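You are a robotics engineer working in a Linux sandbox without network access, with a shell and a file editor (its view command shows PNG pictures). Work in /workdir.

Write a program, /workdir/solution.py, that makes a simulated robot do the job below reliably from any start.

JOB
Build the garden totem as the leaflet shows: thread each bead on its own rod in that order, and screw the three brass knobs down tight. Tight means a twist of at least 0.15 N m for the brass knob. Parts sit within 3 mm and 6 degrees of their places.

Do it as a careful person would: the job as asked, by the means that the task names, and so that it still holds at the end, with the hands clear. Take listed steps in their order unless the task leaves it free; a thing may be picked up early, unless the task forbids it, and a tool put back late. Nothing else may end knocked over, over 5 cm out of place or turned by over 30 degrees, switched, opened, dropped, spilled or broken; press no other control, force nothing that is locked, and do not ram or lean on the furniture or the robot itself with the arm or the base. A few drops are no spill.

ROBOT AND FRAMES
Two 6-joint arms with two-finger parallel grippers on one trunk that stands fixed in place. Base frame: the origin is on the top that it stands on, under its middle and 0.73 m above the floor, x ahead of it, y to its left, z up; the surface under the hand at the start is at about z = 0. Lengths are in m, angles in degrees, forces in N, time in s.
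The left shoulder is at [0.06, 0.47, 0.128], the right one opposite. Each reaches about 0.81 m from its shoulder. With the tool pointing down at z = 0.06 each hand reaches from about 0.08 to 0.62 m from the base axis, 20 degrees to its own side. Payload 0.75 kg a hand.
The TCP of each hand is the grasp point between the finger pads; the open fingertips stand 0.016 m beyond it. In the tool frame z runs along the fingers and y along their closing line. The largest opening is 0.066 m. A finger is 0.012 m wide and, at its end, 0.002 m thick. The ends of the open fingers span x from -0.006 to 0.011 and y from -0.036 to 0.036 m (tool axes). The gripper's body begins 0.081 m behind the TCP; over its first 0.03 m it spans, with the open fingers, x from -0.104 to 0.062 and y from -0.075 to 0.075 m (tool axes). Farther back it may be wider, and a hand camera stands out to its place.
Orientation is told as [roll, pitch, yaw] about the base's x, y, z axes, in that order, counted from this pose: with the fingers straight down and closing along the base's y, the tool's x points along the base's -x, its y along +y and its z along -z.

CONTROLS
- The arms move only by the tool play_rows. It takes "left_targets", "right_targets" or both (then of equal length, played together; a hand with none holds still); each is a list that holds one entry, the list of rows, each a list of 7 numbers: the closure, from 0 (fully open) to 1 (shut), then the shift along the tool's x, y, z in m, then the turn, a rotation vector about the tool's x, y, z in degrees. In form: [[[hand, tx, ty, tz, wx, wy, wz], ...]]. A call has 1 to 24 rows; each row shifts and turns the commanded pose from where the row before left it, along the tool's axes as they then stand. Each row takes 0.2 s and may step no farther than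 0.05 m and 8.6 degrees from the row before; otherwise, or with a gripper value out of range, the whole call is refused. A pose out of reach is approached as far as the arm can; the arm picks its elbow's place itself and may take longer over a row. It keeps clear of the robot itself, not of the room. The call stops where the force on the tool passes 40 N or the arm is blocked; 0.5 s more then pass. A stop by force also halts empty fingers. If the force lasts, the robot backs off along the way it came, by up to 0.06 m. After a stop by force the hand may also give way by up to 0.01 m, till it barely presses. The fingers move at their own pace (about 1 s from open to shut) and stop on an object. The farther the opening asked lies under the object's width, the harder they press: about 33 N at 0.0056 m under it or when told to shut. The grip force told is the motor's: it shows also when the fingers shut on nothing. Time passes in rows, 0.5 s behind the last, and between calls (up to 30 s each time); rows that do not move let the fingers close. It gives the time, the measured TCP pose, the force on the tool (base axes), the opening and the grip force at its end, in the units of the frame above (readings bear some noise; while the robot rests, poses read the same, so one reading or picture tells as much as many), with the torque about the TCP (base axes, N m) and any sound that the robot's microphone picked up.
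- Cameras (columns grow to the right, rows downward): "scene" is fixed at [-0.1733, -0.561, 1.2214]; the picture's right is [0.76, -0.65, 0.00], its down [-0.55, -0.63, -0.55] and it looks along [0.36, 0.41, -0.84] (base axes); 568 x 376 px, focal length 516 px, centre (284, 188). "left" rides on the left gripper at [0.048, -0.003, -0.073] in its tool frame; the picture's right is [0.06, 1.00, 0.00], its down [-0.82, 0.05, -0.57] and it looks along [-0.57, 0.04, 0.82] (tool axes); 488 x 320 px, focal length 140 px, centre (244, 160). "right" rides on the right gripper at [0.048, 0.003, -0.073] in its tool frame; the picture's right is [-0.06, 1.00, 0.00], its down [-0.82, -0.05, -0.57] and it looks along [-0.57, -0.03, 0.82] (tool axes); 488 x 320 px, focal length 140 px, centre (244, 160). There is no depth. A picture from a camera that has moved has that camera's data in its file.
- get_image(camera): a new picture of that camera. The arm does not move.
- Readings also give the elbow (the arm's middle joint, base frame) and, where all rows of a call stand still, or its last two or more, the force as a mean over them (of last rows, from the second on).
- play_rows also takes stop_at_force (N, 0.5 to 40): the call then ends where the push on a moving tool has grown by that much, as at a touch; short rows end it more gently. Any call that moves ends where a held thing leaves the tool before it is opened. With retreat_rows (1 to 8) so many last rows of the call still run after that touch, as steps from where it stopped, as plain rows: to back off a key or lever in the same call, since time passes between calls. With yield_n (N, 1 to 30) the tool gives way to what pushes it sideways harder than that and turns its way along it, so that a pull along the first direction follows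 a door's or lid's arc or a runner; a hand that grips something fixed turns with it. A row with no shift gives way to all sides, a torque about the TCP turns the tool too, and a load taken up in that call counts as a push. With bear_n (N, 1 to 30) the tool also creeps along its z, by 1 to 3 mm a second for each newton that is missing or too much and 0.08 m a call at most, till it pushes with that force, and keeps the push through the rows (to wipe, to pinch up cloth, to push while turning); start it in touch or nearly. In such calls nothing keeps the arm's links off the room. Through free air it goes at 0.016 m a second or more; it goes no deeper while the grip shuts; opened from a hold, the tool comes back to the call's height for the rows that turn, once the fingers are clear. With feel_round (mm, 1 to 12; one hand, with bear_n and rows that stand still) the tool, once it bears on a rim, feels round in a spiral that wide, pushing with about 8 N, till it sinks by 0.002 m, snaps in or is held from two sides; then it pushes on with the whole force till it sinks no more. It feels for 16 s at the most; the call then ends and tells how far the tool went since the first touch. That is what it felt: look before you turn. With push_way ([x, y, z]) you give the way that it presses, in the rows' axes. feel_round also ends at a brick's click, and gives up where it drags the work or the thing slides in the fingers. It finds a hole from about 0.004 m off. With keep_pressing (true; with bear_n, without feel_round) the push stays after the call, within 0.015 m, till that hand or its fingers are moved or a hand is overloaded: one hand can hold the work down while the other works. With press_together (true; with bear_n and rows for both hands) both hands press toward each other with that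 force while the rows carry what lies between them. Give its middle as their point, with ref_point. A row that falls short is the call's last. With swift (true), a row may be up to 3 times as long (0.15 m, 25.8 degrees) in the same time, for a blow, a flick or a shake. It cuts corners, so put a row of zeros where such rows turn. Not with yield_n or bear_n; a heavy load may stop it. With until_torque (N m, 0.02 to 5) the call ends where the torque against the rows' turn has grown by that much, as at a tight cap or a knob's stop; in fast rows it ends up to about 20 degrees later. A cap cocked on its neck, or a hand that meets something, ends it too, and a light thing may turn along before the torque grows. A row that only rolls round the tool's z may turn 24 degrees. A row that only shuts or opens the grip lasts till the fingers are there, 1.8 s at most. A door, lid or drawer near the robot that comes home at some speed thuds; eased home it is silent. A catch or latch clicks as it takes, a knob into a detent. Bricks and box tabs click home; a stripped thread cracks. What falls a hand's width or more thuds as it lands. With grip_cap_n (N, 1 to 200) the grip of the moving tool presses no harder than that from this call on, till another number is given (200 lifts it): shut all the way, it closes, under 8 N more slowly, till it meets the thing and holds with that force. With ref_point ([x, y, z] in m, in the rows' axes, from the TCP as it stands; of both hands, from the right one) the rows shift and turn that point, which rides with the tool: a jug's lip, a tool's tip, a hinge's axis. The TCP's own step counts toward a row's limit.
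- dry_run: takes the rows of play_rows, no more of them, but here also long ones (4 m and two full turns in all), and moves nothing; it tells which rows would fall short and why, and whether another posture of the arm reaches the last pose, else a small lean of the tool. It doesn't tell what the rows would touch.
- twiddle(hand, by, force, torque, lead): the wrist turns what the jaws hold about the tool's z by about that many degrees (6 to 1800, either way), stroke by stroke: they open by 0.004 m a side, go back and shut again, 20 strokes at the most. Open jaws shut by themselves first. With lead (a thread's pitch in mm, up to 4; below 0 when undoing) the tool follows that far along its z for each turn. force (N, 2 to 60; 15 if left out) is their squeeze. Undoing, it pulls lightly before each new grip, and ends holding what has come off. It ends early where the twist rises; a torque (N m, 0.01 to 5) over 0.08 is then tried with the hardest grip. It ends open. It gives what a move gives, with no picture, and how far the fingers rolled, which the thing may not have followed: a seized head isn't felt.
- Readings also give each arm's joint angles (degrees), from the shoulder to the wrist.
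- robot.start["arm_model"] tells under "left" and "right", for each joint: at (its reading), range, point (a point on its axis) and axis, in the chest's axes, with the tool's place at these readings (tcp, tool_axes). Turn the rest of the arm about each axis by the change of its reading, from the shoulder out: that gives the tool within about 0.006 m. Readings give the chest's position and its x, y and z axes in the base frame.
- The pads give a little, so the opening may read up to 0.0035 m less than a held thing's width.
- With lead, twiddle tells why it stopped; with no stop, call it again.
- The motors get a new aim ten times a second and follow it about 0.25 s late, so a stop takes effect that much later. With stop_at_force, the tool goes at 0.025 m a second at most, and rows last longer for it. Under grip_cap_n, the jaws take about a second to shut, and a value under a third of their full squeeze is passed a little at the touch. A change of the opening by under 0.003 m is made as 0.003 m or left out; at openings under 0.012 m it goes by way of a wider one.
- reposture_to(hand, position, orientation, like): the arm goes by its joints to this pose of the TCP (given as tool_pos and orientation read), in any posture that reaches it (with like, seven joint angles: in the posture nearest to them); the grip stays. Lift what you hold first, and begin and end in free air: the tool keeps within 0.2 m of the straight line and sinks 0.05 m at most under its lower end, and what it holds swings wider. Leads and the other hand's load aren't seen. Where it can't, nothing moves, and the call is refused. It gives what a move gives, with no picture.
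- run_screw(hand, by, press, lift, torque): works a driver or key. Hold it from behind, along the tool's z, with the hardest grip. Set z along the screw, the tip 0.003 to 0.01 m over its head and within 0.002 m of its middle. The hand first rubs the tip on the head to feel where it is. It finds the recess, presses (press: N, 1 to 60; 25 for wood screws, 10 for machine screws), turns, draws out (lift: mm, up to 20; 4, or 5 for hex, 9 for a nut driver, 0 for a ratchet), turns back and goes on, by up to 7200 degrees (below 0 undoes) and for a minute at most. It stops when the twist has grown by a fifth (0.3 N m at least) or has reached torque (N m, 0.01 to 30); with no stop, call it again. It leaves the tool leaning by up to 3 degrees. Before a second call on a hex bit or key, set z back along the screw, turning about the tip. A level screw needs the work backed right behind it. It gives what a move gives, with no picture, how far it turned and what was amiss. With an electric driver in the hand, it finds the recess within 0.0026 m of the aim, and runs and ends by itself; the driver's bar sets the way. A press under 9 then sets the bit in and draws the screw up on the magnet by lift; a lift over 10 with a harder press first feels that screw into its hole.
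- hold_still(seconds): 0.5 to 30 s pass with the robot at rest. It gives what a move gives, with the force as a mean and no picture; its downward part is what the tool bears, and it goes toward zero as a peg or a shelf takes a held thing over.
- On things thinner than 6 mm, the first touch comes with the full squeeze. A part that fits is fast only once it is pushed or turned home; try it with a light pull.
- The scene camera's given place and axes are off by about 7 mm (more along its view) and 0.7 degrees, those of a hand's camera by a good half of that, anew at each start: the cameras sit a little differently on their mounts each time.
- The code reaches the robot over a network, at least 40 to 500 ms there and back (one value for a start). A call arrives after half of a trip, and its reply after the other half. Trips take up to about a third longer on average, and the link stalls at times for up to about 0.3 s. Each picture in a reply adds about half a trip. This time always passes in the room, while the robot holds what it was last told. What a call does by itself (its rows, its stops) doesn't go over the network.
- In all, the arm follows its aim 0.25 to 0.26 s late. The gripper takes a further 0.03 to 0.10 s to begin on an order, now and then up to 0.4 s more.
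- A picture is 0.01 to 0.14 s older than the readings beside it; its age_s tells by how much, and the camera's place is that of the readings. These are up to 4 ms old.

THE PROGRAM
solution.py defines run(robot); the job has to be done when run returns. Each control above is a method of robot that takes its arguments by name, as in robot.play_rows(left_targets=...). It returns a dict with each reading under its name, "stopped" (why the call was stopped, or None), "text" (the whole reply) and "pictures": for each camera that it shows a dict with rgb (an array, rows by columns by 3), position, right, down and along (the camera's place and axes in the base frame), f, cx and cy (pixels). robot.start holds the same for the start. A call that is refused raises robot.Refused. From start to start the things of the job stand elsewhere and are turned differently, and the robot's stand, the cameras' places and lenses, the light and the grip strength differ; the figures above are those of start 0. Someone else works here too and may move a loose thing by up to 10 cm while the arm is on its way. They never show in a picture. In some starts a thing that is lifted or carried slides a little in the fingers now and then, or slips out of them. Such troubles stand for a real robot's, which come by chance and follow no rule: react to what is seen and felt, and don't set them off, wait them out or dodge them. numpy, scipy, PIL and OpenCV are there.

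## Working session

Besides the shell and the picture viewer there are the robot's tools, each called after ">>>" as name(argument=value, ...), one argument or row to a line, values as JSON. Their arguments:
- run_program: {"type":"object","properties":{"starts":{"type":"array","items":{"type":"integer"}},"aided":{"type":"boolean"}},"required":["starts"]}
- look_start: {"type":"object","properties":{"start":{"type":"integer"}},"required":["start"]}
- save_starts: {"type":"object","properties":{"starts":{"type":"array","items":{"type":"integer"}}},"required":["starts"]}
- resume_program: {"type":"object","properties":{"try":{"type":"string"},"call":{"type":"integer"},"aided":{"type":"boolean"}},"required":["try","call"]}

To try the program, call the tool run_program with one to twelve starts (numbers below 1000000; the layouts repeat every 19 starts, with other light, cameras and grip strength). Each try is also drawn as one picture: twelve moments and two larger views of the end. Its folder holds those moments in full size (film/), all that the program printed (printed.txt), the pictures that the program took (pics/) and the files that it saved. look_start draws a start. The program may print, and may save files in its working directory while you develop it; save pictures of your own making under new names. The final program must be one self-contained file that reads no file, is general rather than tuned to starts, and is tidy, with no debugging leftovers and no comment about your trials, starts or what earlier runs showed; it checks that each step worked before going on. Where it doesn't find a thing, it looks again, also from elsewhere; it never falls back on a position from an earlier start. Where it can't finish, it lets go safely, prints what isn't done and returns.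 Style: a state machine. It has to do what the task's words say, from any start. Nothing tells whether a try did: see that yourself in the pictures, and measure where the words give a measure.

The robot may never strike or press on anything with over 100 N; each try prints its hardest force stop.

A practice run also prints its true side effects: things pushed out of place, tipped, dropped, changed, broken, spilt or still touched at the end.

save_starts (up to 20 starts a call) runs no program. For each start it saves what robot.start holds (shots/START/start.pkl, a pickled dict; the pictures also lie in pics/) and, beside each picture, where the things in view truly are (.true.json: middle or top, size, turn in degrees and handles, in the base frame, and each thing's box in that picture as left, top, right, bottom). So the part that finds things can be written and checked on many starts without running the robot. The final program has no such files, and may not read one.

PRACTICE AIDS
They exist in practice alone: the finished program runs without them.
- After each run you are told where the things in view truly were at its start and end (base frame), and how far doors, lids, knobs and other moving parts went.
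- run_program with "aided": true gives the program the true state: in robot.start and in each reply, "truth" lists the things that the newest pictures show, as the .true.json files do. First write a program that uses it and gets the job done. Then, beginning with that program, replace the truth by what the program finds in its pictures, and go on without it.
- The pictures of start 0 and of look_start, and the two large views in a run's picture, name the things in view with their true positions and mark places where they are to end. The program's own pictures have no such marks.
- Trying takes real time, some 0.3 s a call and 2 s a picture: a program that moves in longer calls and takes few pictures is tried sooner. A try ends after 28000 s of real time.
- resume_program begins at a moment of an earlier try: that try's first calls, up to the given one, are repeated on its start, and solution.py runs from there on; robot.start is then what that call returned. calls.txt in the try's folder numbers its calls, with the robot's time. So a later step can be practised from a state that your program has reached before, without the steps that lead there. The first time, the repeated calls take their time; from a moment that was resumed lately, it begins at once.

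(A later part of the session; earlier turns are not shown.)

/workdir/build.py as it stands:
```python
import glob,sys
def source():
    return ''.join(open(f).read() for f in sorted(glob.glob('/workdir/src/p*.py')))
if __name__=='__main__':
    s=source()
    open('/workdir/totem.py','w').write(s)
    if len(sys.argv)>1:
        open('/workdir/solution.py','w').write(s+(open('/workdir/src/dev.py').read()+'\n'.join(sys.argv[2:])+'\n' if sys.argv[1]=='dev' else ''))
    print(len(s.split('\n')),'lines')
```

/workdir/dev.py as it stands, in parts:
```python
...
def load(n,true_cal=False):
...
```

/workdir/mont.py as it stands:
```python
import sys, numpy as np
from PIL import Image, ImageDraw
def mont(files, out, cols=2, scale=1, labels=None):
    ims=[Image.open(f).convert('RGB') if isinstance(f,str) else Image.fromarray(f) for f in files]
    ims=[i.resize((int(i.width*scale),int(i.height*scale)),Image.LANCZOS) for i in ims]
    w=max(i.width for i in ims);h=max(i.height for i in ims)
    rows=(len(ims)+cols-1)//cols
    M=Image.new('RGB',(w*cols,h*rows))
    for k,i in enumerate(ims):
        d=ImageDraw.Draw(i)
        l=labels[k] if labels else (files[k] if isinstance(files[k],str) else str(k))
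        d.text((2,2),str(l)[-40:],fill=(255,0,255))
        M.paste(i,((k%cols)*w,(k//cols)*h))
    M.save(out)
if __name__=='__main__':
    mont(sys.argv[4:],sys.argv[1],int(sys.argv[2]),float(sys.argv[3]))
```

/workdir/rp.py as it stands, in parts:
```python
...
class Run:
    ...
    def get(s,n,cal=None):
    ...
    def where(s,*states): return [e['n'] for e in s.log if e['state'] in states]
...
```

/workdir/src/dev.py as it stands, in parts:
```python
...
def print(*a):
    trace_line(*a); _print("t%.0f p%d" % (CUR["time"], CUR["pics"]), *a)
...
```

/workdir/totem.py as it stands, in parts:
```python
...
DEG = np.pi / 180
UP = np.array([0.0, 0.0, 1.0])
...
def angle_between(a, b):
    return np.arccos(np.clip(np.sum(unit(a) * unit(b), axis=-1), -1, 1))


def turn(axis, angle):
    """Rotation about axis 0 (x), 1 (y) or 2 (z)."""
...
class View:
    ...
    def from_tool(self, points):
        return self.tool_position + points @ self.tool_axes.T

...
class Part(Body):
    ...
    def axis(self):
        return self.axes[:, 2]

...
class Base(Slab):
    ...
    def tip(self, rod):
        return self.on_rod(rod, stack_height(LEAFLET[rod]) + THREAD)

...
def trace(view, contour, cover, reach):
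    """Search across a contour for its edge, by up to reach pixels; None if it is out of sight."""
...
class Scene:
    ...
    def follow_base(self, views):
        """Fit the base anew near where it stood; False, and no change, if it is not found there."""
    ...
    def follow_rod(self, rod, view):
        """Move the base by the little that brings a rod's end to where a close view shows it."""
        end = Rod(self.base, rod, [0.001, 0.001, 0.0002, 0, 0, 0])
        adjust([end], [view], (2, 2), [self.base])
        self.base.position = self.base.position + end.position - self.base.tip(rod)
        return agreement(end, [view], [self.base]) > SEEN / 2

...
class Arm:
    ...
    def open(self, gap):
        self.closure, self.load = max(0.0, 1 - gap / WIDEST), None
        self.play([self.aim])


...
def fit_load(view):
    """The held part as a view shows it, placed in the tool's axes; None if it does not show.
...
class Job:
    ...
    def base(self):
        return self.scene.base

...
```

```bash
cd /workdir && for r in 031_start39 031_start45; do echo $r; python - <<EOF
import re
L=open('runs/$r/trace.txt').read().split('\n')
for i,l in enumerate(L):
    if l.startswith('thread t'):
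        fl=[x for x in L[i-6:i] if 'fit_load' in x][-1].split('fit_load')[1][:32]
        fr=[x for x in L[i-6:i] if 'follow_rod' in x][-1].split('follow_rod')[1][6:]
        fb=[x for x in L[i-6:i] if 'follow_base' in x][-1].split('follow_base')[1][6:11]
        bp=[x for x in L[i-6:i] if 'best_plan' in x][-1].split()[1]
        print(l[7:52].split('cpu')[0], ' '.join(l.split()[5:]), bp, '|', fl, '|',fb, fr, '|', L[i+2].split('centre')[-1], L[i+3].split('move')[-1], 'MISS' if 'does not' in L[i+4] else '')
EOF
done
```

```text
031_start39
t133 c58 p23  rod 0 green disc #1 left |  0.72 [3.2 0.1 8. ] tilt 0 (was  | 0.75  0.41 [-0.2 0.1 -0. ] tip [353.5 22.3 162. ] |  [-0.3 -0.1 3.5]  [-1. -0.2 -0.9] 
t183 c79 p27  rod 1 blue barrel #1 left |  0.40 [ 2.6 -0.  3.8] tilt 0 (wa | 0.63  0.43 [-0.2 0.1 -0. ] tip [273.3 18.7 189.4] |  [-0.1 0.3 3.4]  [-1.2 -0.4 -0.9] 
t228 c97 p31  rod 2 brown round #1 left |  0.39 [3.1 0.2 4.7] tilt 0 (was  | 0.52  0.43 [-0.  0.2 -0. ] tip [194.1 15.2 166.2] |  [-0.1 0.5 5.4]  [-0.4 -0.6 4.3] 
t278 c116 p35  rod 0 white round #1 right |  0.52 [ 2.2 -0.2 3.7] tilt 14 (w | 0.56  0.30 [ 0.6 -0.4 -0. ] tip [355.4 22.4 161.6] |  [-0.2 -0.1 3.7]  [-0.9 0.1 0.3] 
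t320 c134 p39  rod 1 yellow disc #1 right |  0.65 [ 1.5 -0.1 7.7] tilt -7 (w | 0.52  0.43 [-0.5 -0.7 -0. ] tip [272.9 18.5 190.1] |  [-0.4 0.2 3.4]  [0.4 0.4 8.1] MISS
t333 c141 p41  rod 1 yellow disc #2 right |  0.57 [ 1.6 -0.1 7.6] tilt -7 (w | 0.51  0.41 [ 0.1 -0.2 -0. ] tip [273.2 18.5 189.9] |  [0.4 0.2 6.8]  [0. 0.3 2.4] 
t396 c168 p47  rod 2 white disc #1 left |  0.30 [2.5 0.2 7. ] tilt 0 (was  | 0.56  0.31 [ 0.1 0.1 -0. ] tip [194.2 15.2 166.6] |  [-0.8 -0.  1.6]  [-0.9 -0.7 -0.3] 
t453 c191 p51  rod 0 brown tapered #1 right |  0.40 [ 2.9 -0.1 5.8] tilt -14 ( | 0.51  0.37 [-0.9 -0.7 -0. ] tip [352.6 21.2 163. ] |  [ 0.2 -0.5 3.4]  [1.3 0.1 7.8] MISS
t466 c198 p53  rod 0 brown tapered #2 right |  0.36 [ 3.1 -0.1 5.3] tilt -14 ( | 0.54  0.40 [ 0. -0.3 -0. ] tip [353.2 21.6 164.8] |  [ 0.2 -0.6 4.2]  [ 0.4 -0.3 5.7] 
t506 c215 p57  rod 1 green round #1 right |  0.48 [ 1.3 -0.1 3.5] tilt -7 (w | 0.56  0.40 [-0.2 -0.5 -0. ] tip [273.  18.3 190. ] |  [0.4 0.5 4.5]  [0.3 0.1 4. ] 
t575 c244 p63  rod 2 blue tapered #1 right |  0.50 [ 3.8 -0.4 4.6] tilt -5 (w | 0.53  0.43 [ 0.1 -0.7 -0. ] tip [193.7 13.9 166. ] |  [-0. -0. -0.7]  [-0.1 -0.1 10.9] MISS
t590 c251 p65  rod 2 blue tapered #2 right |  0.49 [ 3.8 -0.4 4.6] tilt -5 (w | 0.46  0.39 [ 0.7 -0.7 -0. ] tip [194.2 13.7 167.2] |  [0.3 0.9 3.9]  [ 0.6 0.2 -1.6] 
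t644 c274 p69  rod 0 blue disc #1 left |  0.65 [3.7 0.1 8.6] tilt 0 (was  | 0.74  0.31 [-0.8 0.4 -0. ] tip [352.  21.7 161.9] |  [0.2 0.4 0.6]  [0.1 0.4 4.1] 
t683 c291 p73  rod 1 white tapered #1 left |  0.50 [ 3.9 -0.  5.8] tilt 0 (wa | 0.69  0.35 [0.2 0.2 0. ] tip [272.1 17.7 189.4] |  [ 0.3 -0.4 0.9]  [-0.2 -0.3 4.1] 
t731 c310 p77  rod 2 green barrel #1 right |  0.37 [ 1.8 -0.  3.1] tilt -6 (w | 0.54  0.38 [-0.1 -1. -0. ] tip [192.8 11.5 166.5] |  [-0.2 0.4 -2.2]  [0.7 0.4 9.1] MISS
t749 c321 p79  rod 2 green barrel #2 right |  0.36 [ 1.8 -0.1 3.1] tilt -6 (w | 0.48  0.38 [ 0.4 -0.5 -0. ] tip [193.8 11.4 167.3] |  [-0.3 -0.4 2.8]  [0.2 0.6 0.8] 
t796 c341 p83  rod 0 yellow barrel #1 left |  0.38 [3. 0.2 4.5] tilt 0 (was [ | 0.68  0.38 [-0. -0.3 0. ] tip [353.2 22.4 162. ] |  [-0.2 -0.1 1.8]  [-1.2 -0.4 -0.5] 
t839 c360 p87  rod 1 brown disc #1 right |  0.61 [ 1.4 -0.1 7.4] tilt -6 (w | 0.54  0.36 [-1. -1.4 -0. ] tip [271.9 16.6 190.8] |  [-0.6 -0.3 2.4]  [0.6 0.3 7.5] MISS
t852 c367 p89  rod 1 brown disc #2 right |  0.53 [ 1.9 -0.  6.8] tilt -6 (w | 0.51  0.39 [-0.1 -0.5 -0. ] tip [272.6 17.4 190.4] |  [-0.5 -0.4 2.3]  [-0.  0.1 -1.3] 
t894 c386 p93  rod 2 yellow tapered #1 right |  0.48 [ 3.1 -0.1 3.7] tilt -7 (w | 0.46  0.40 [ 1. -1. -0.] tip [193.6 11.1 166.8] |  [ 0.1 -0.4 4.7]  [0.6 0.7 5.5] 
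t935 c404 p97  rod 1 blue round #1 right |  0.50 [ 1.6 -0.1 4.2] tilt 7 (wa | 0.62  0.35 [ 0.1 0.6 -0. ] tip [273.2 18.8 190.6] |  [ 0. -0.1 2.9]  [ 0.2 0.2 -1. ] 
t989 c427 p103  rod 0 brass knob #1 left |  0.78 [-0.9 0.1 7. ] tilt 0 (was | 0.46  0.43 [-0.2 0.5 -0. ] tip [352.6 22.9 162.8] |  [-0.1 0.2 4.2]  [-0.4 -0.4 2.4] 
t1106 c480 p117  rod 2 brass knob #2 left |  0.76 [0.1 0.1 7. ] tilt 0 (was  | 0.50  0.46 [ 0.1 0.8 -0. ] tip [193.1 12.9 167.5] |  [-0.1 -0.5 5.4]  [-0.2 -0.9 1.6] 
t1438 c632 p142  rod 1 brass knob #1 left |  0.72 [ 0.9 -0.1 5.5] tilt -0 (w | 0.59  0.41 [-0. 0. 0.] tip [268.4 15.9 189.9] |  [0.7 0.2 2.5]  [ 0.5 -1.6 -0.6] 
031_start45
t260 c122 p44  rod 0 green disc #1 left |  0.67 [3. 0.1 8.8] tilt -0 (was  | 0.79  0.38 [-0. -0.1 -0. ] tip [363.6 38.6 162. ] |  [-0.3 0.  3.7]  [ 0.3 -0.2 -1.1] 
t301 c141 p48  rod 1 blue barrel #1 left |  0.39 [ 1.1 0.1 21.4] tilt 4 (wa | 0.64  0.38 [-0.1 -0.2 -0. ] tip [285.6 25. 190. ] |  [-0.3 0.1 8.5]  [-0.2 -0.8 -1.4] 
t354 c166 p54  rod 2 brown round #2 left |  0.47 [2.3 0. 2.8] tilt 0 (was [ | 0.57  0.30 [-0.1 0.4 -0. ] tip [207.7 11.1 168.2] |  [0. 0.6 2.3]  [-0.5 -0.9 3.1] 
t409 c189 p58  rod 0 white round #1 right |  0.36 [ 1.1 -0.1 7.2] tilt -14 ( | 0.68  0.28 [-0.4 -0.5 -0. ] tip [365.2 40.7 161. ] |  [-0.1 0.3 -6.9]  [-0.3 0.1 0.2] 
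t443 c206 p62  rod 1 yellow disc #1 right |  0.52 [ 2.2 -0.2 9.8] tilt -7 (w | 0.52  0.33 [-0.2 -0.4 -0. ] tip [285.5 23.7 190.8] |  [-0.3 -0.3 1.2]  [0.9 0.4 8.3] MISS
t455 c213 p64  rod 1 yellow disc #2 right |  0.61 [ 2.2 -0.1 10. ] tilt -7 ( | 0.38  0.33 [-0.4 0.1 -0. ] tip [286.1 24.8 189. ] |  [0.2 1. 1.8]  [ 0.1 -0.4 0.1] 
t506 c236 p68  rod 2 white disc #1 left |  0.81 [3.1 0.1 8.2] tilt 0 (was  | 0.65  0.30 [ 0.3 -0.1 -0. ] tip [207.9  9.4 168.3] |  [-0.3 0.4 3. ]  [-0.  0.5 4.9] 
t564 c262 p74  rod 0 brown tapered #1 right |  0.34 [ 0.7 -0.1 10.3] tilt -34  | 0.55  0.43 [-0.2 -0.2 0. ] tip [365.2 37.2 163.9] |  [0.1 0.1 2.5]  [-0.1 -0.3 1.4] 
t611 c284 p78  rod 1 green round #1 right |  0.45 [ 0.1 -0.2 3.7] tilt -6 (w | 0.53  0.34 [-0.6 -1.1 -0. ] tip [286.1 24.4 190.9] |  [0.1 0.6 3.2]  [ 0.5 -0.3 5.9] 
t712 c337 p95  rod 2 blue tapered #3 right |  0.66 [ 2. -0.1 7.1] tilt 14 (wa | 0.56  0.39 [ 0.2 0.1 -0. ] tip [208.6 11. 169.6] |  [-0.3 -0.1 3. ]  [-0.3 -0.2 1. ] 
t756 c358 p99  rod 0 blue disc #1 left |  0.70 [2.7 0.1 7.9] tilt 0 (was  | 0.76  0.32 [-0.5 0.  0. ] tip [363.9 39.6 162.1] |  [-0.9 1.7 4.9]  [ 1.4 -1.2 0.4] 
t798 c380 p103  rod 1 white tapered #1 left |  0.61 [3.9 0. 7.6] tilt 14 (was  | 0.71  0.27 [-0.4 -0.5 -0. ] tip [286.6 21.7 191.7] |  [-0.5 -0.  5. ]  [ 0.1 0.1 10.4] MISS
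t814 c388 p105  rod 1 white tapered #2 left |  0.49 [4.1 0.1 7.4] tilt 14 (was | 0.67  0.41 [-1.2 0.2 -0. ] tip [285.4 23.6 190.1] |  [-0. -0.7 7.8]  [ 1.2 -0.4 2.4] 
t898 c436 p119  rod 0 yellow barrel #1 left |  0.39 [2.1 0.1 5.4] tilt 0 (was  | 0.77  0.35 [-0.9 0.7 -0. ] tip [363.7 39.4 163.2] |  [-0.2 0.7 6.2]  [ 0.9 -0.9 1.6] 
t941 c458 p123  rod 1 brown disc #1 right |  0.59 [ 2. -0.2 13.4] tilt -7 (w | 0.50  0.34 [-0.9 -1.1 -0. ] tip [285.4 23.7 191.6] |  [0.3 0. 3.9]  [0.4 0.2 9.4] MISS
t955 c467 p125  rod 1 brown disc #2 right |  0.63 [ 2.1 -0.1 13.3] tilt -7 ( | 0.38  0.36 [-0.4 -0.2 -0. ] tip [287.6 25. 189.7] |  [-0.9 0.2 10. ]  [-0.9 -0.8 -1.5] 
t1036 c520 p141  rod 1 blue round #1 right |  0.47 [ 0.6 -0.  5.5] tilt -7 (w | 0.57  0.36 [-0.4 0.7 0. ] tip [285.3 24.3 191.5] |  [-0.2 -0.4 3. ]  [0.9 0.1 8.7] MISS
t1048 c528 p143  rod 1 blue round #2 right |  0.43 [ 1.1 -0.  5. ] tilt -7 (w | 0.53  0.39 [0.1 0. 0. ] tip [285.6 24. 190.9] |  [ 0.1 -1.8 8.1]  [0.1 0.2 8.7] MISS
t1066 c539 p145  rod 1 blue round #3 right |  0.37 [ 0.7 -0.  5.8] tilt -7 (w | 0.46  0.35 [-0.9 0. -0. ] tip [285.5 24.8 190.6] |  [ 0.8 0.2 11.1]  [-0.2 0.1 0.3] 
t1114 c565 p151  rod 2 green barrel #9 right |  0.33 [ 1.7 -0.1 3.8] tilt 0 (wa | 0.49  0.33 [-0.6 -0.8 -0. ] tip [206.4  9. 169. ] |  [ 0.3 -0.3 3.1]  [0.9 0.5 4.9] 
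t1158 c585 p155  rod 2 yellow tapered #1 left |  0.50 [1. 0.1 6.6] tilt 1 (was [ | 0.50  0.33 [ 0.8 0.3 -0. ] tip [207.9  8.9 169.9] |  [-0.6 0.1 5.6]  [ 0.1 0.1 -0.1] 
t1247 c627 p166  rod 0 brass knob #2 left |  0.71 [0.2 0.1 6.7] tilt -0 (was | 0.67  0.43 [-0.4 0. -0. ] tip [363.4 39.2 162.7] |  [0. 0.2 4.7]  [0.8 0.4 2.3] 
t1627 c800 p195  rod 2 brass knob #4 left |  0.78 [0.8 0.1 4.5] tilt -0 (was | 0.59  0.39 [-0.7 0.5 -0. ] tip [209.8 11.6 169.5] |  [-0.6 0.2 2.2]  [-0.2 0.1 2.5] 
t1961 c987 p228  rod 1 brass knob #7 left |  0.77 [-1.1 -0.  7.3] tilt 0 (wa | 0.62  0.44 [-0.6 0.3 -0. ] tip [286.4 25.1 190.7] |  [-0.2 0.5 3.1]  [ 0.1 -0.1 2.5] 
```

```bash
cd /workdir && cat rp.py && cat dev.py | head -60 && python - <<'EOF'
import pickle
L=pickle.load(open('runs/027_start1/log.pkl','rb'))
e=[x for x in L if x['state']=='aim'][3]
print(e.keys()); 
for t in e['truth'][:30]: print(t)
EOF
```

```text
from dev import *
import glob,json
from PIL import Image
class Run:
    def __init__(s,name):
        s.dir=glob.glob(f'/workdir/runs/{name}*')[0];s.log=pickle.load(open(s.dir+'/log.pkl','rb'))
        s.files=[f for f in sorted(glob.glob(s.dir+'/pics/*.png'),key=lambda f:int(os.path.basename(f).split('_')[0])) if not os.path.basename(f).startswith('000')]
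        s.files=s.files[-len(s.log):]
    def get(s,n,cal=None):
        n-=s.log[0]['n']-1;e=s.log[n-1];d=pickle.loads(e['blob']);c=Calibration.__new__(Calibration);c.side=e['side']
        j,m,c.wood,c.camera_position,c.camera_axes=(pickle.loads(s.log[cal-1]['blob']) if cal else d)['cal'][c.side]
        c.joints=Unknown(np.array([0.9,0.6,0.7,2.3,1.5,2.3])*DEG);c.mount=Unknown([0.004]*3+[0.4*DEG]*3);c.joints.value=j;c.mount.value=m
        def P(t):
            if t is None: return None
            p=Part(t[0],t[1]);p.axes=t[2];return p
        pic=dict(e['picture'],rgb=np.array(Image.open(s.files[n-1]).convert('RGB')))
        v=View(c,pic,e['gap'],P(d['load']));v.entry=e;S=None
        if 'base' in d:
            S=Scene.__new__(Scene);S.board=Board(*d['board'][1:]);S.leaflet=Leaflet(*d['leaflet'][1:]);S.base=Base(*d['base'][1:],d['stacks'])
            S.base.stacks=d['stacks'];S.loose=[P(t) for t in d['loose']];S.mistakes=[]
            S.part=min(S.loose,key=lambda p:np.linalg.norm(p.position-d['part'][1]),default=None) if d['part'] else None
        return v,S
    def where(s,*states): return [e['n'] for e in s.log if e['state'] in states]
def room(load,v):
    p=Part(load.kind,v.from_tool(load.position),v.tool_axes@load.axis);p.held=True;p.frame=v.tool_axes;return p
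import os
os.environ['OPENBLAS_NUM_THREADS']='1'
import pickle,time,sys
import totem as T
from totem import *
from mont import mont
cv2.setNumThreads(1)
np.set_printoptions(precision=4,suppress=True,linewidth=200)
def load(n,true_cal=False):
    G=pickle.load(open(f'/workdir/gt/{n}.pkl','rb'));st=G['start'];cals={}
    for h in SIDES:
        R=Rotation.from_euler('xyz',st[h+'_orientation'],degrees=True).as_matrix()@TOOL_DOWN
        c=cals[h]=Calibration(h,st['pictures'][h],np.array(st[h+'_tool_pos']),R)
        if true_cal:
            x=G['cal'][h];c.joints.value=x[:6].copy();c.mount.value=np.r_[x[6:9],c.camera_axes@x[9:]]
    V=[View(cals[v['h']],v['pic'],0.0659) for v in G['views']]
    return G,cals,V
def draw(view,bodies,centre=None,half=40,zoom=5,others=(),reach=2):
    if centre is None: x0=y0=0;w,h=view.size
    else:
        p=view.project(np.array(centre))[0];x0,y0=int(p[0])-half,int(p[1])-half;w=h=2*half
    M=np.array([[zoom,0,-x0*zoom+(zoom-1)/2],[0,zoom,-y0*zoom+(zoom-1)/2]],float)
    im=np.clip(cv2.warpAffine(view.rgb,M,(int(w*zoom),int(h*zoom)),flags=cv2.INTER_CUBIC),0,255).astype(np.uint8)
    for b in bodies:
        cover=view.cover(fingers=False) if b.held else view.cover(others)
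        for c in b.contours(view):
            t=trace(view,c,cover,reach)
            if t is None: continue
            t=list(vars(t).values())[:4];px=view.project(t[0])[0]
            for p,n,f,cl in zip(px,*t[1:]):
                a=M@[*p,1];e=M@[*(p+n*f),1]
                cv2.circle(im,tuple((a*16).astype(int)),int(10+2*zoom),(255,0,0),-1,cv2.LINE_AA,4)
                if cl>0.15: cv2.circle(im,tuple((e*16).astype(int)),int(8+2*zoom),(0,255,255) if cl>0.5 else (255,0,255),-1,cv2.LINE_AA,4)
    return im
dict_keys(['n', 'call', 'state', 'side', 'gap', 'truth', 'rod', 'picture', 'blob'])
{'name': 'totem base', 'centre': [0.28, 0.02, 0.1], 'size': [0.23, 0.09, 0.179], 'yaw': -177.0, 'tilt': 1, 'foot_top_z': [0.009, 0.191]}
{'name': 'disc bead', 'centre': [0.36, 0.024, 0.05], 'size': [0.052, 0.052, 0.017], 'yaw': 54.0, 'tilt': 1, 'foot_top_z': [0.041, 0.059]}
{'name': 'round bead', 'centre': [0.37, -0.014, 0.19], 'size': [0.035, 0.035, 0.028], 'yaw': 81.0, 'tilt': 2, 'foot_top_z': [0.175, 0.205]}
{'name': 'tapered bead', 'centre': [0.282, -0.254, 0.024], 'size': [0.043, 0.043, 0.023], 'yaw': -164.0, 'tilt': 0, 'foot_top_z': [0.012, 0.035]}
{'name': 'disc bead', 'centre': [0.473, 0.241, 0.021], 'size': [0.052, 0.052, 0.017], 'yaw': 32.0, 'tilt': 0, 'foot_top_z': [0.012, 0.029]}
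{'name': 'barrel bead', 'centre': [0.26, 0.185, 0.025], 'size': [0.03, 0.03, 0.026], 'yaw': 90.0, 'tilt': 0, 'foot_top_z': [0.012, 0.038]}
{'name': 'barrel bead', 'centre': [0.28, 0.02, 0.054], 'size': [0.03, 0.03, 0.026], 'yaw': 126.0, 'tilt': 1, 'foot_top_z': [0.041, 0.067]}
{'name': 'disc bead', 'centre': [0.442, -0.114, 0.021], 'size': [0.052, 0.052, 0.017], 'yaw': 94.0, 'tilt': 0, 'foot_top_z': [0.012, 0.029]}
{'name': 'round bead', 'centre': [0.277, -0.144, 0.026], 'size': [0.035, 0.035, 0.028], 'yaw': 175.0, 'tilt': 0, 'foot_top_z': [0.012, 0.04]}
{'name': 'tapered bead', 'centre': [0.26, 0.349, 0.024], 'size': [0.043, 0.043, 0.023], 'yaw': 90.0, 'tilt': 0, 'foot_top_z': [0.012, 0.035]}
{'name': 'disc bead', 'centre': [0.461, -0.285, 0.021], 'size': [0.052, 0.052, 0.017], 'yaw': 53.0, 'tilt': 0, 'foot_top_z': [0.012, 0.029]}
{'name': 'round bead', 'centre': [0.294, -0.079, 0.026], 'size': [0.035, 0.035, 0.028], 'yaw': 115.0, 'tilt': 0, 'foot_top_z': [0.012, 0.04]}
{'name': 'round bead', 'centre': [0.2, 0.016, 0.054], 'size': [0.035, 0.035, 0.028], 'yaw': -161.0, 'tilt': 1, 'foot_top_z': [0.04, 0.068]}
{'name': 'disc bead', 'centre': [0.431, 0.402, 0.018], 'size': [0.052, 0.052, 0.017], 'yaw': 46.0, 'tilt': 31, 'foot_top_z': [-0.009, 0.044]}
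{'name': 'tapered bead', 'centre': [0.354, -0.386, 0.013], 'size': [0.043, 0.043, 0.023], 'yaw': -167.0, 'tilt': 13, 'foot_top_z': [-0.003, 0.03]}
{'name': 'barrel bead', 'centre': [0.35, -0.319, 0.025], 'size': [0.03, 0.03, 0.026], 'yaw': 90.0, 'tilt': 0, 'foot_top_z': [0.012, 0.038]}
```

```bash
cd /workdir && cat > e1.py <<'EOF'
from rp import *
np.set_printoptions(precision=1,suppress=True)
import sys
for name in sys.argv[1:]:
    R=Run(name);print(name)
    for n in R.where('aim'):
        v,S=R.get(n);e=v.entry;rod=e['rod']
        ld=fit_load(v)
        if not ld or not S.follow_base([v]): continue
        t0=S.base.tip(rod);S.follow_rod(rod,v);tip=S.base.tip(rod);c=v.from_tool(ld.position)
        tl=(tip-v.tool_position)@v.tool_axes*1000
        s='%3d %s %-14s rod %d tip in tool %s sight %2.0f slant %3.0f'%(n,e['side'][0],ld.kind,rod,tl,angle_between(v.position-tip,UP)/DEG,np.arctan2(ld.axis[0],-ld.axis[2])/DEG)
        if e['truth']:
            T_=[t for t in e['truth'] if 'base' not in t['name']]
            held=min(T_,key=lambda t:np.linalg.norm(np.array(t['centre'])-c))
            on=[t for t in T_ if np.linalg.norm((np.array(t['centre'])-tip)[:2])<0.012 and t is not held]
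            b=[t for t in e['truth'] if 'base' in t['name']]
            if on: tt=np.array(max(on,key=lambda t:t['centre'][2])['centre'])
            elif b: tt=np.array(b[0]['centre'])+turn(2,b[0]['yaw']*DEG)@[0.08*(rod-1),0,0]
            else: continue
            err=((tip-c)-(tt-np.array(held['centre'])))*[1,1,0]
            s+=' err tool %s %s true tilt %d est %.0f'%((err@v.tool_axes)[:2]*1000,len(on),held['tilt'],angle_between(v.tool_axes@ld.axis,UP)/DEG)
        print(s)
EOF
python e1.py 027_start1 027_start7 031_start39
```

```text
027_start1
 23 l green disc     rod 0 tip in tool [34.3  1.  39.6] sight 20 slant  -0 err tool [1.4 0.1] 0 true tilt 15 est 15
 27 l blue barrel    rod 1 tip in tool [37.9  2.4 36.9] sight 18 slant   0 err tool [ 1.5 -0.5] 0 true tilt 15 est 15
 31 l brown round    rod 2 tip in tool [32.8 -0.3 40.6] sight  6 slant  -0 err tool [ 1.1 -1.1] 0 true tilt 1 est 0
 35 r white round    rod 0 tip in tool [35.8  0.1 38.7] sight  5 slant  14 err tool [-0.5  0.1] 1 true tilt 2 est 2
 39 r yellow disc    rod 1 tip in tool [38.9 -1.9 36.5] sight 21 slant  -7 err tool [1.1 1.1] 1 true tilt 8 est 8
 45 l white disc     rod 2 tip in tool [33.2 -1.7 38.1] sight  5 slant  -1 err tool [ 0.8 -0.9] 1 true tilt 2 est 1
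 49 r brown tapered  rod 0 tip in tool [ 34.3 -49.8  37.2] sight 33 slant -14 err tool [1.2 0.3] 2 true tilt 1 est 1
 53 r green round    rod 1 tip in tool [34.9  4.9 36.2] sight 22 slant  -7 err tool [1.7 1.3] 2 true tilt 8 est 8
 59 r blue tapered   rod 2 tip in tool [32.  -0.2 37.9] sight 23 slant  -3 err tool [1.8 0.2] 2 true tilt 9 est 11
 63 l blue disc      rod 0 tip in tool [36.6 -3.5 35. ] sight 18 slant   0 err tool [1.6 0.4] 3 true tilt 14 est 15
 67 l white tapered  rod 1 tip in tool [36.8  1.4 39.3] sight 18 slant   1 err tool [0.9 0. ] 3 true tilt 15 est 16
 71 r green barrel   rod 2 tip in tool [34.5 -0.8 37.4] sight 22 slant  -7 err tool [1.3 1.3] 3 true tilt 8 est 8
 75 l yellow barrel  rod 0 tip in tool [34.3 -0.7 37.1] sight 19 slant   0 err tool [ 0.8 -0.3] 4 true tilt 15 est 15
 79 r brown disc     rod 1 tip in tool [32.9  1.4 36.7] sight 23 slant  -7 err tool [1.8 0.3] 4 true tilt 8 est 8
 83 r yellow tapered rod 2 tip in tool [31.1  0.2 36.1] sight 23 slant  -7 err tool [19.1  1.5] 3 true tilt 1 est 7
 87 r blue round     rod 1 tip in tool [33.3  2.4 35.9] sight 23 slant -14 err tool [0.7 0.6] 5 true tilt 1 est 1
 93 l brass knob     rod 0 tip in tool [32.9  0.7 34.2] sight 21 slant   0 err tool [24.8 -0.4] 4 true tilt 1 est 15
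125 l brass knob     rod 2 tip in tool [33.3  1.3 43.5] sight  6 slant   1 err tool [33.3  1.1] 3 true tilt 1 est 1
157 l brass knob     rod 1 tip in tool [35.  -0.8 38. ] sight 20 slant  -0 err tool [25.5 -1.6] 5 true tilt 1 est 15
027_start7
 44 l green disc     rod 0 tip in tool [35.6 -0.3 38.4] sight 17 slant   0 err tool [ 0.3 -0.8] 0 true tilt 15 est 15
 48 l blue barrel    rod 1 tip in tool [36.3 -2.  37.9] sight 17 slant  -3 err tool [-0.1 -1.4] 0 true tilt 15 est 12
 52 l brown round    rod 2 tip in tool [33.5 -0.8 38.6] sight  3 slant   0 err tool [ 1.7 -1.3] 0 true tilt 0 est 0
 56 r white round    rod 0 tip in tool [ 30.9 -48.7  37.1] sight 34 slant -14 err tool [1.  2.3] 1 true tilt 1 est 1
 60 r yellow disc    rod 1 tip in tool [34.9 -0.6 36.3] sight 21 slant  -7 err tool [1.7 0.7] 1 true tilt 8 est 8
 64 l white disc     rod 2 tip in tool [34.8 -0.5 38.5] sight  3 slant   0 err tool [-0.4 -1.1] 1 true tilt 0 est 0
 68 r brown tapered  rod 0 tip in tool [33.8 50.4 37.3] sight 31 slant -14 err tool [1.3 0.3] 2 true tilt 1 est 1
 72 r green round    rod 1 tip in tool [33.8  1.2 36.7] sight 22 slant  -7 err tool [2.  0.7] 2 true tilt 8 est 8
 76 r blue tapered   rod 2 tip in tool [34.1 -2.6 36.8] sight 22 slant   0 err tool [1.7 1. ] 2 true tilt 15 est 15
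 80 l blue disc      rod 0 tip in tool [34.9 -0.3 39.3] sight 18 slant  -0 err tool [ 1.7 -0.5] 2 true tilt 15 est 15
 84 l white tapered  rod 1 tip in tool [32.2 -0.8 38. ] sight 19 slant   7 err tool [ 0.2 -1.3] 3 true tilt 22 est 22
 88 r green barrel   rod 2 tip in tool [32.9 -0.8 37.6] sight 22 slant  -0 err tool [1.1 1.5] 3 true tilt 14 est 15
 90 r green barrel   rod 2 tip in tool [33.6 45.5 37.5] sight 30 slant  -0 err tool [-0.5  0.6] 3 true tilt 14 est 15
 95 l yellow barrel  rod 0 tip in tool [35.4  1.3 37.8] sight 17 slant   0 err tool [ 0.8 -0.2] 3 true tilt 15 est 15
 99 r brown disc     rod 1 tip in tool [31.2 -2.3 34.7] sight 23 slant  -7 err tool [0.8 0.6] 4 true tilt 7 est 7
103 l yellow tapered rod 2 tip in tool [33.8  0.5 38.6] sight  3 slant   0 err tool [31.7  0.3] 3 true tilt 1 est 1
107 r blue round     rod 1 tip in tool [31.9 -1.7 33.1] sight 23 slant  -7 err tool [0.3 1.2] 5 true tilt 7 est 8
118 l brass knob     rod 0 tip in tool [35.7 -0.4 38.5] sight 17 slant   0 err tool [26.1  0.5] 4 true tilt 1 est 15
031_start39
 23 l green disc     rod 0 tip in tool [34.3 -0.7 38. ] sight 24 slant   0
 27 l blue barrel    rod 1 tip in tool [35.4  0.5 39.8] sight 24 slant   0
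 31 l brown round    rod 2 tip in tool [33.1 -1.2 40.5] sight 10 slant   0
 35 r white round    rod 0 tip in tool [35.1  0.7 38.5] sight  4 slant  14
 39 r yellow disc    rod 1 tip in tool [37.6  0.8 37.9] sight 23 slant  -7
 41 r yellow disc    rod 1 tip in tool [34.8 48.4 39.4] sight 30 slant  -7
 47 l white disc     rod 2 tip in tool [33.5 -1.5 38.9] sight 10 slant   0
 51 r brown tapered  rod 0 tip in tool [ 34.  -48.5  38.8] sight 33 slant -14
 53 r brown tapered  rod 0 tip in tool [-2.3 48.1 37.8] sight 43 slant -14
 57 r green round    rod 1 tip in tool [34.1  1.3 40.4] sight 24 slant  -7
 63 r blue tapered   rod 2 tip in tool [33.9 -1.  40. ] sight 24 slant  -5
 65 r blue tapered   rod 2 tip in tool [33.5 48.9 39.1] sight 31 slant  -5
 69 l blue disc      rod 0 tip in tool [35.5 -0.6 37.8] sight 24 slant   0
 73 l white tapered  rod 1 tip in tool [35.5 -0.  39.6] sight 24 slant   0
 77 r green barrel   rod 2 tip in tool [33.4 -0.9 40.1] sight 24 slant  -6
 79 r green barrel   rod 2 tip in tool [33.9 48.8 39.5] sight 31 slant  -6
 83 l yellow barrel  rod 0 tip in tool [36.2 -0.4 39.5] sight 23 slant   0
 87 r brown disc     rod 1 tip in tool [35.9  0.4 39.3] sight 23 slant  -6
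 89 r brown disc     rod 1 tip in tool [34.9 49.3 39.5] sight 31 slant  -6
 93 r yellow tapered rod 2 tip in tool [34.8 48.7 39.4] sight 31 slant  -7
 97 r blue round     rod 1 tip in tool [37.5  1.  39.1] sight  8 slant   7
103 l brass knob     rod 0 tip in tool [32.7 -2.3 38.8] sight 25 slant   0
117 l brass knob     rod 2 tip in tool [36.7 -0.2 39. ] sight  8 slant   0
142 l brass knob     rod 1 tip in tool [37.1  1.5 37.6] sight 23 slant  -0
```

```bash
cd /workdir && cat t7.py | head -50; cat all7.sh; ls gt; ls *.py
```

```text
from t1 import *
SEL=[0,1,2,3,4,5,6,7,9,11]
def one(n):
    G,cals,V=load(n);V=[v for i,v in enumerate(V) if i%12 in SEL]
    t=time.process_time();S=Scene(V,[[],[],[]]);t=time.process_time()-t
    b=G['base'];bad=[]
    K=[(p,G['parts'][p.kind]) for p in S.loose if p.kind in G['parts']]
    D=np.array([(p.position-g['centre'])*1000 for p,g in K]);X=np.array([g['centre'][:2] for p,g in K])-[0.33,0]
    ok=np.hypot(*D[:,:2].T)<15;A=np.zeros((len(X),2,3));A[:,0,0]=A[:,1,1]=1;A[:,0,2]=-X[:,1];A[:,1,2]=X[:,0]
    s=np.linalg.lstsq(A[ok].reshape(-1,3),D[ok,:2].ravel())[0];D[:,:2]-=A@s
    for (p,g),d in zip(K,D):
        gt=min(g['tilt'],180-g['tilt'])
        if np.hypot(*d[:2])>3 or abs(p.tilt/DEG-gt)>6: bad.append('%s %d,%d,%d t%d/%d'%(p.kind,*d,p.tilt/DEG,gt))
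    sc=sorted((round(float(agreement(p,best_views(V,p.position,4),S.bodies(p))),2),p.kind) for p in S.loose)
    lf=S.board.local(S.leaflet.position)
    print(n,'%.0fs'%t,'gauge',s.round(),'sd',np.std(D[ok],0).round(1),'lf',(lf[:2]*1000-[140,0]).round(0),round(S.leaflet.value[5]/DEG,1),'kn',[round(p.tilt/DEG) for p in S.loose if p.kind==KNOB],sc[0],S.missing(V[0]) or '',bad or '','BASE' if abs((np.arctan2(S.base.axes[1,0],S.base.axes[0,0])/DEG-b['yaw']-90+180)%360-180)>3 else '',flush=True)
    return S,V,G
def stored(n):
    S,C,P=pickle.load(open(f'gt/S{n}.pkl','rb'));G,_,V=load(n);V=[v for i,v in enumerate(V) if i%12 in SEL]
    for i,(v,p) in enumerate(zip(V,P)): v.calibration=C[i//len(SEL)];v.play.value=p;v.place()
    return S,V,G
if __name__=='__main__':
    for n in map(int,sys.argv[1:]):
        S,V,G=one(n);pickle.dump((S,[v.calibration for v in V[::len(SEL)]],[v.play.value for v in V]),open(f'gt/S{n}.pkl','wb'))
python build.py; (python t7.py 0 1 2 3 4 5 6 7 8 9 > a.txt 2>&1 & python t7.py 10 11 12 13 14 15 16 17 18 > b.txt 2>&1; wait); cat a.txt b.txt | cut -c1-260
0.pkl
1.pkl
10.pkl
11.pkl
12.pkl
13.pkl
14.pkl
15.pkl
16.pkl
17.pkl
18.pkl
2.pkl
3.pkl
4.pkl
5.pkl
6.pkl
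7.pkl
8.pkl
9.pkl
S0.pkl
S1.pkl
S10.pkl
S11.pkl
S12.pkl
S13.pkl
S14.pkl
S15.pkl
S16.pkl
S17.pkl
S18.pkl
S2.pkl
S3.pkl
S4.pkl
S5.pkl
S6.pkl
S7.pkl
S8.pkl
S9.pkl
ref.pkl
build.py
cal1.py
cal2.py
cal3.py
col.py
crops.py
data.py
dev.py
e1.py
e2.py
ed.py
exp1.py
exp10.py
exp11.py
exp12.py
exp2.py
exp3.py
exp4.py
exp5.py
exp6.py
exp7.py
exp8.py
exp9.py
fric.py
fric2.py
fric3.py
gt.py
lib0.py
lib1.py
lib2.py
mont.py
plotj.py
resume.py
rp.py
shape.py
solution.py
t1.py
t10.py
t11.py
t12.py
t13.py
t14.py
t15.py
t16.py
t17.py
t2.py
t3.py
t4.py
t5.py
t6.py
t7.py
t8.py
t9.py
totem.py
u1.py
u2.py
u3.py
u4.py
u5.py
u6.py
u7.py
u8.py
u9.py
w1.py
w2.py
w3.py
w4.py
w5.py
```

```bash
cd /workdir && cat a.txt b.txt | cut -c1-110; cat gt.py | head -80; python - <<'EOF'
from rp import *
np.set_printoptions(precision=1,suppress=True)
for name in ['027_start1','027_start7','031_start39','031_start45']:
    R=Run(name);d=pickle.loads(R.log[-1]['blob'])
    for k,c in d['cal'].items(): print(name,k,c[0]/DEG,c[1][:3]*1000,c[1][3:]/DEG,c[3]*1000)
EOF
```

```text
0 17s gauge [-4. -0. -4.] sd [0.3 0.6 0.3] lf [46.  3.] -0.7 kn [150, 44, 0] (0.35, 'green barrel')   
1 27s gauge [ -6.  -2. -10.] sd [0.2 0.4 0.5] lf [46.  2.] -0.3 kn [27, 139, 61] (0.37, 'green barrel')   
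2 24s gauge [ 2. -1. -5.] sd [0.2 0.4 0.2] lf [44.  1.] 0.2 kn [0, 0, 121] (0.28, 'white round')   
3 18s gauge [ 1. -3. -7.] sd [0.2 0.2 0.3] lf [49.  7.] -2.5 kn [91, 141, 139] (0.34, 'green barrel')   
4 15s gauge [3. 4. 9.] sd [0.4 0.6 0.5] lf [44.  1.] 0.3 kn [35, 0, 53] (0.4, 'blue barrel')   
5 16s gauge [5. 3. 7.] sd [0.2 0.8 0.9] lf [39. 25.] -0.1 kn [0, 0, 0] (0.18, 'yellow barrel')  ['yellow barre
6 23s gauge [-4. -0.  6.] sd [0.2 0.4 0.2] lf [45.  1.] 0.0 kn [0, 0, 97] (0.42, 'green barrel')   
7 27s gauge [-0. -1. -1.] sd [0.3 0.3 0.2] lf [ 46. -16.] -0.0 kn [28, 0, 33] (0.32, 'green barrel')   
8 17s gauge [ 3.  4. 11.] sd [0.2 0.3 0.5] lf [47.  1.] -0.1 kn [0, 11, 0] (0.27, 'white round')   
9 15s gauge [ 0. -1.  3.] sd [0.2 0.3 0.3] lf [46.  4.] -0.9 kn [139, 0, 0] (0.32, 'yellow barrel')   
10 20s gauge [8. 0. 1.] sd [0.2 0.3 0.2] lf [45.  2.] -0.3 kn [134, 0, 87] (0.34, 'green barrel')   
11 18s gauge [-1. -4. -2.] sd [0.2 0.3 0.4] lf [44.  5.] -1.2 kn [0, 13, 0] (0.31, 'yellow barrel')   
12 18s gauge [-1. -1. -6.] sd [0.2 0.5 0.3] lf [ 33. -27.] -0.9 kn [46, 97, 94] (0.34, 'white round')   
13 19s gauge [-4.  3.  4.] sd [0.2 0.3 0.4] lf [39. 20.] 0.9 kn [94, 0, 83] (0.36, 'green barrel')   
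14 24s gauge [-1. -0.  1.] sd [0.2 0.3 0.3] lf [39. 59.] -2.7 kn [0, 9, 0] (0.37, 'yellow barrel')   
15 21s gauge [-2.  5. 16.] sd [0.3 0.2 0.4] lf [43. -0.] 0.3 kn [30, 0, 91] (0.39, 'blue barrel')   
16 30s gauge [ 0. -3. -1.] sd [0.2 0.4 0.3] lf [46.  2.] -0.2 kn [151, 0, 0] (0.4, 'green barrel')   
17 31s gauge [ -4.  -3. -12.] sd [0.3 0.4 0.4] lf [ 47. -21.] -0.8 kn [0, 20, 45] (0.41, 'green barrel')   
18 20s gauge [-1.  1.  5.] sd [0.4 0.3 0.5] lf [46.  2.] -0.3 kn [0, 66, 149] (0.27, 'yellow barrel')   
from lib0 import *
from data import *
import cv2
from scipy.optimize import least_squares
def proj(pos,C,X):
    d=(X-pos)@C
    return np.stack([244+140*d[...,0]/d[...,2],160+140*d[...,1]/d[...,2]],-1),d[...,2]
def model(h,x,v):
    p,R=fk(h,v['q']+x[:6])
    return p+R@(v['t']+x[6:9]),R@v['M']@Ro.from_rotvec(x[9:12]).as_matrix()
S=[1.0,1.4,2,2.8,4]
if __name__=='__main__':
  G={}
  for n,f in surveys().items():
    L=pickle.load(open(f,'rb'));T=truth(L)
    names=[t['name'].split()[0] for t in T[1:]];P={}
    j=0
    for t in T[1:]:
        if 'knob' in t['name']: continue
        while j<16 and NAMES[j].split()[1]!=t['name'].split()[0]: j+=1
        if j<16: P[NAMES[j]]=t;j+=1
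    pts=np.array([[*t['centre'][:2],t['foot_top_z'][1]] for t in P.values() if t['tilt'] in(0,180)])
    G[n]=dict(parts=P,base=T[0],views=[],cal={},start={k:v for k,v in L[0].items() if k!='truth'},scene=[r['pictures']['scene'] for r in L[1:] if 'scene' in r.get('pictures',{})][0])
    for h in ['left','right']:
        V=[];c=L[0]['pictures'][h];R=rot(L[0][h+'_orientation'])
        for r in L[1:]:
            if h in r.get('pictures',{}):
                c=r['pictures'][h];st=r['state'];R=rot(st[h+'_orientation']);p=np.array(st[h+'_tool_pos'])
                C=np.stack([c['right'],c['down'],c['along']],1)
                g=np.log(c['rgb'].astype(np.float32)[...,0]+20)
                V.append(dict(h=h,rgb=c['rgb'],pic=c,state=st,q=ik(h,p,R),M=R.T@C,t=R.T@(c['position']-p),D=np.array([cv2.GaussianBlur(g,(0,0),s*1.8)-cv2.GaussianBlur(g,(0,0),s*0.8) for s in S])))
        x=np.zeros(12)
        for rad in [18,14,8,5,3,3]:
            for v in V:
                pos,C=model(h,x,v);uv,z=proj(pos,C,pts);v['obs']=[]
                for k in range(len(pts)):
                    u,w=uv[k];dist=np.linalg.norm(pts[k]-pos)
                    if z[k]<0.05 or dist>0.45 or (pos[2]-pts[k,2])/dist<0.65 or not(20<u<468 and 20<w<135+8*(rad<6)-10*(rad>10)) : continue
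                    D=v['D'][np.argmin(abs(np.log(np.array(S)/(0.0045*140/z[k]*0.7))))];u0,w0=int(round(u)),int(round(w))
                    Q=D[w0-rad:w0+rad+1,u0-rad:u0+rad+1];a,b=np.unravel_index(Q.argmax(),Q.shape)
                    if min(a,b)==0 or max(a,b)==2*rad or Q.max()<0.12: continue
                    du=0.5*(Q[a,b-1]-Q[a,b+1])/(Q[a,b-1]-2*Q[a,b]+Q[a,b+1]);dv=0.5*(Q[a-1,b]-Q[a+1,b])/(Q[a-1,b]-2*Q[a,b]+Q[a+1,b])
                    v['obs'].append((k,u0-rad+b+du+0.5,w0-rad+a+dv+0.5))
                v['obs']=np.array(v['obs']).reshape(-1,3)
            def fn(x):
                return np.r_[np.concatenate([(proj(*model(h,x,v),pts[v['obs'][:,0].astype(int)])[0]-v['obs'][:,1:]).ravel() for v in V]),x/np.r_[[0.02]*3,[0.04]*3,[0.004]*3,[0.007]*3]*0.5]
            s=least_squares(fn,x,loss='soft_l1',f_scale=0.7);x=s.x;r=s.fun[:-12]
        print(n,h[0],len(r)//2,'med %.2f'%np.median(abs(r)),np.degrees(x[:6]).round(1),(x[6:9]*1000).round(0),np.degrees(x[9:]).round(1))
        for v in V:
            v['pos'],v['C']=model(h,x,v);del v['D']
        G[n]['views']+=V;G[n]['cal'][h]=x
  for n in G: pickle.dump(G[n],open(f'gt/{n}.pkl','wb'))
027_start1 left [ 0.1 -0.3  0.6 -1.6 -0.4 -0.7] [-5.6 -0.5  6.8] [ 0.  -0.1  0.6] [ 48.8  -2.2 -73.5]
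027_start1 right [-1.4 -0.3  0.   2.4  3.7  2.3] [ 2.1 -0.4 -0.7] [-0.7 -0.3 -0.1] [ 47.2   3.8 -73.2]
027_start7 left [ 0.9 -0.1 -0.1 -3.  -0.2 -3.6] [-6.9  2.5  5.4] [ 0.   0.  -0.4] [ 47.   -3.6 -73.6]
027_start7 right [-0.3  0.  -0.  -0.2  0.5 -0.6] [-1.3  1.6 -1.1] [ 0.3 -0.1 -0. ] [ 48.4   1.9 -73.2]
031_start39 left [-0.1 -0.3  0.5 -1.6 -0.2 -0.7] [ 6.7 -2.8 -4. ] [-0.  -0.2 -0.2] [ 46.8  -3.3 -73.3]
031_start39 right [-1.5 -0.2  0.   2.4  3.6  2.3] [ 6.2  2.5 -9.8] [-0.  -0.  -0.2] [ 47.5   2.  -72.4]
031_start45 left [ 0.9 -0.   0.  -3.  -0.3 -3.8] [ 1.7  2.  -6.5] [ 0.1 -0.4  0.4] [ 46.6  -2.3 -73.3]
031_start45 right [-0.1  0.  -0.2 -0.2  0.5 -0.7] [ 1.7  1.9 -1.2] [ 0.1 -0.4 -0.2] [ 47.    1.5 -72.9]
```

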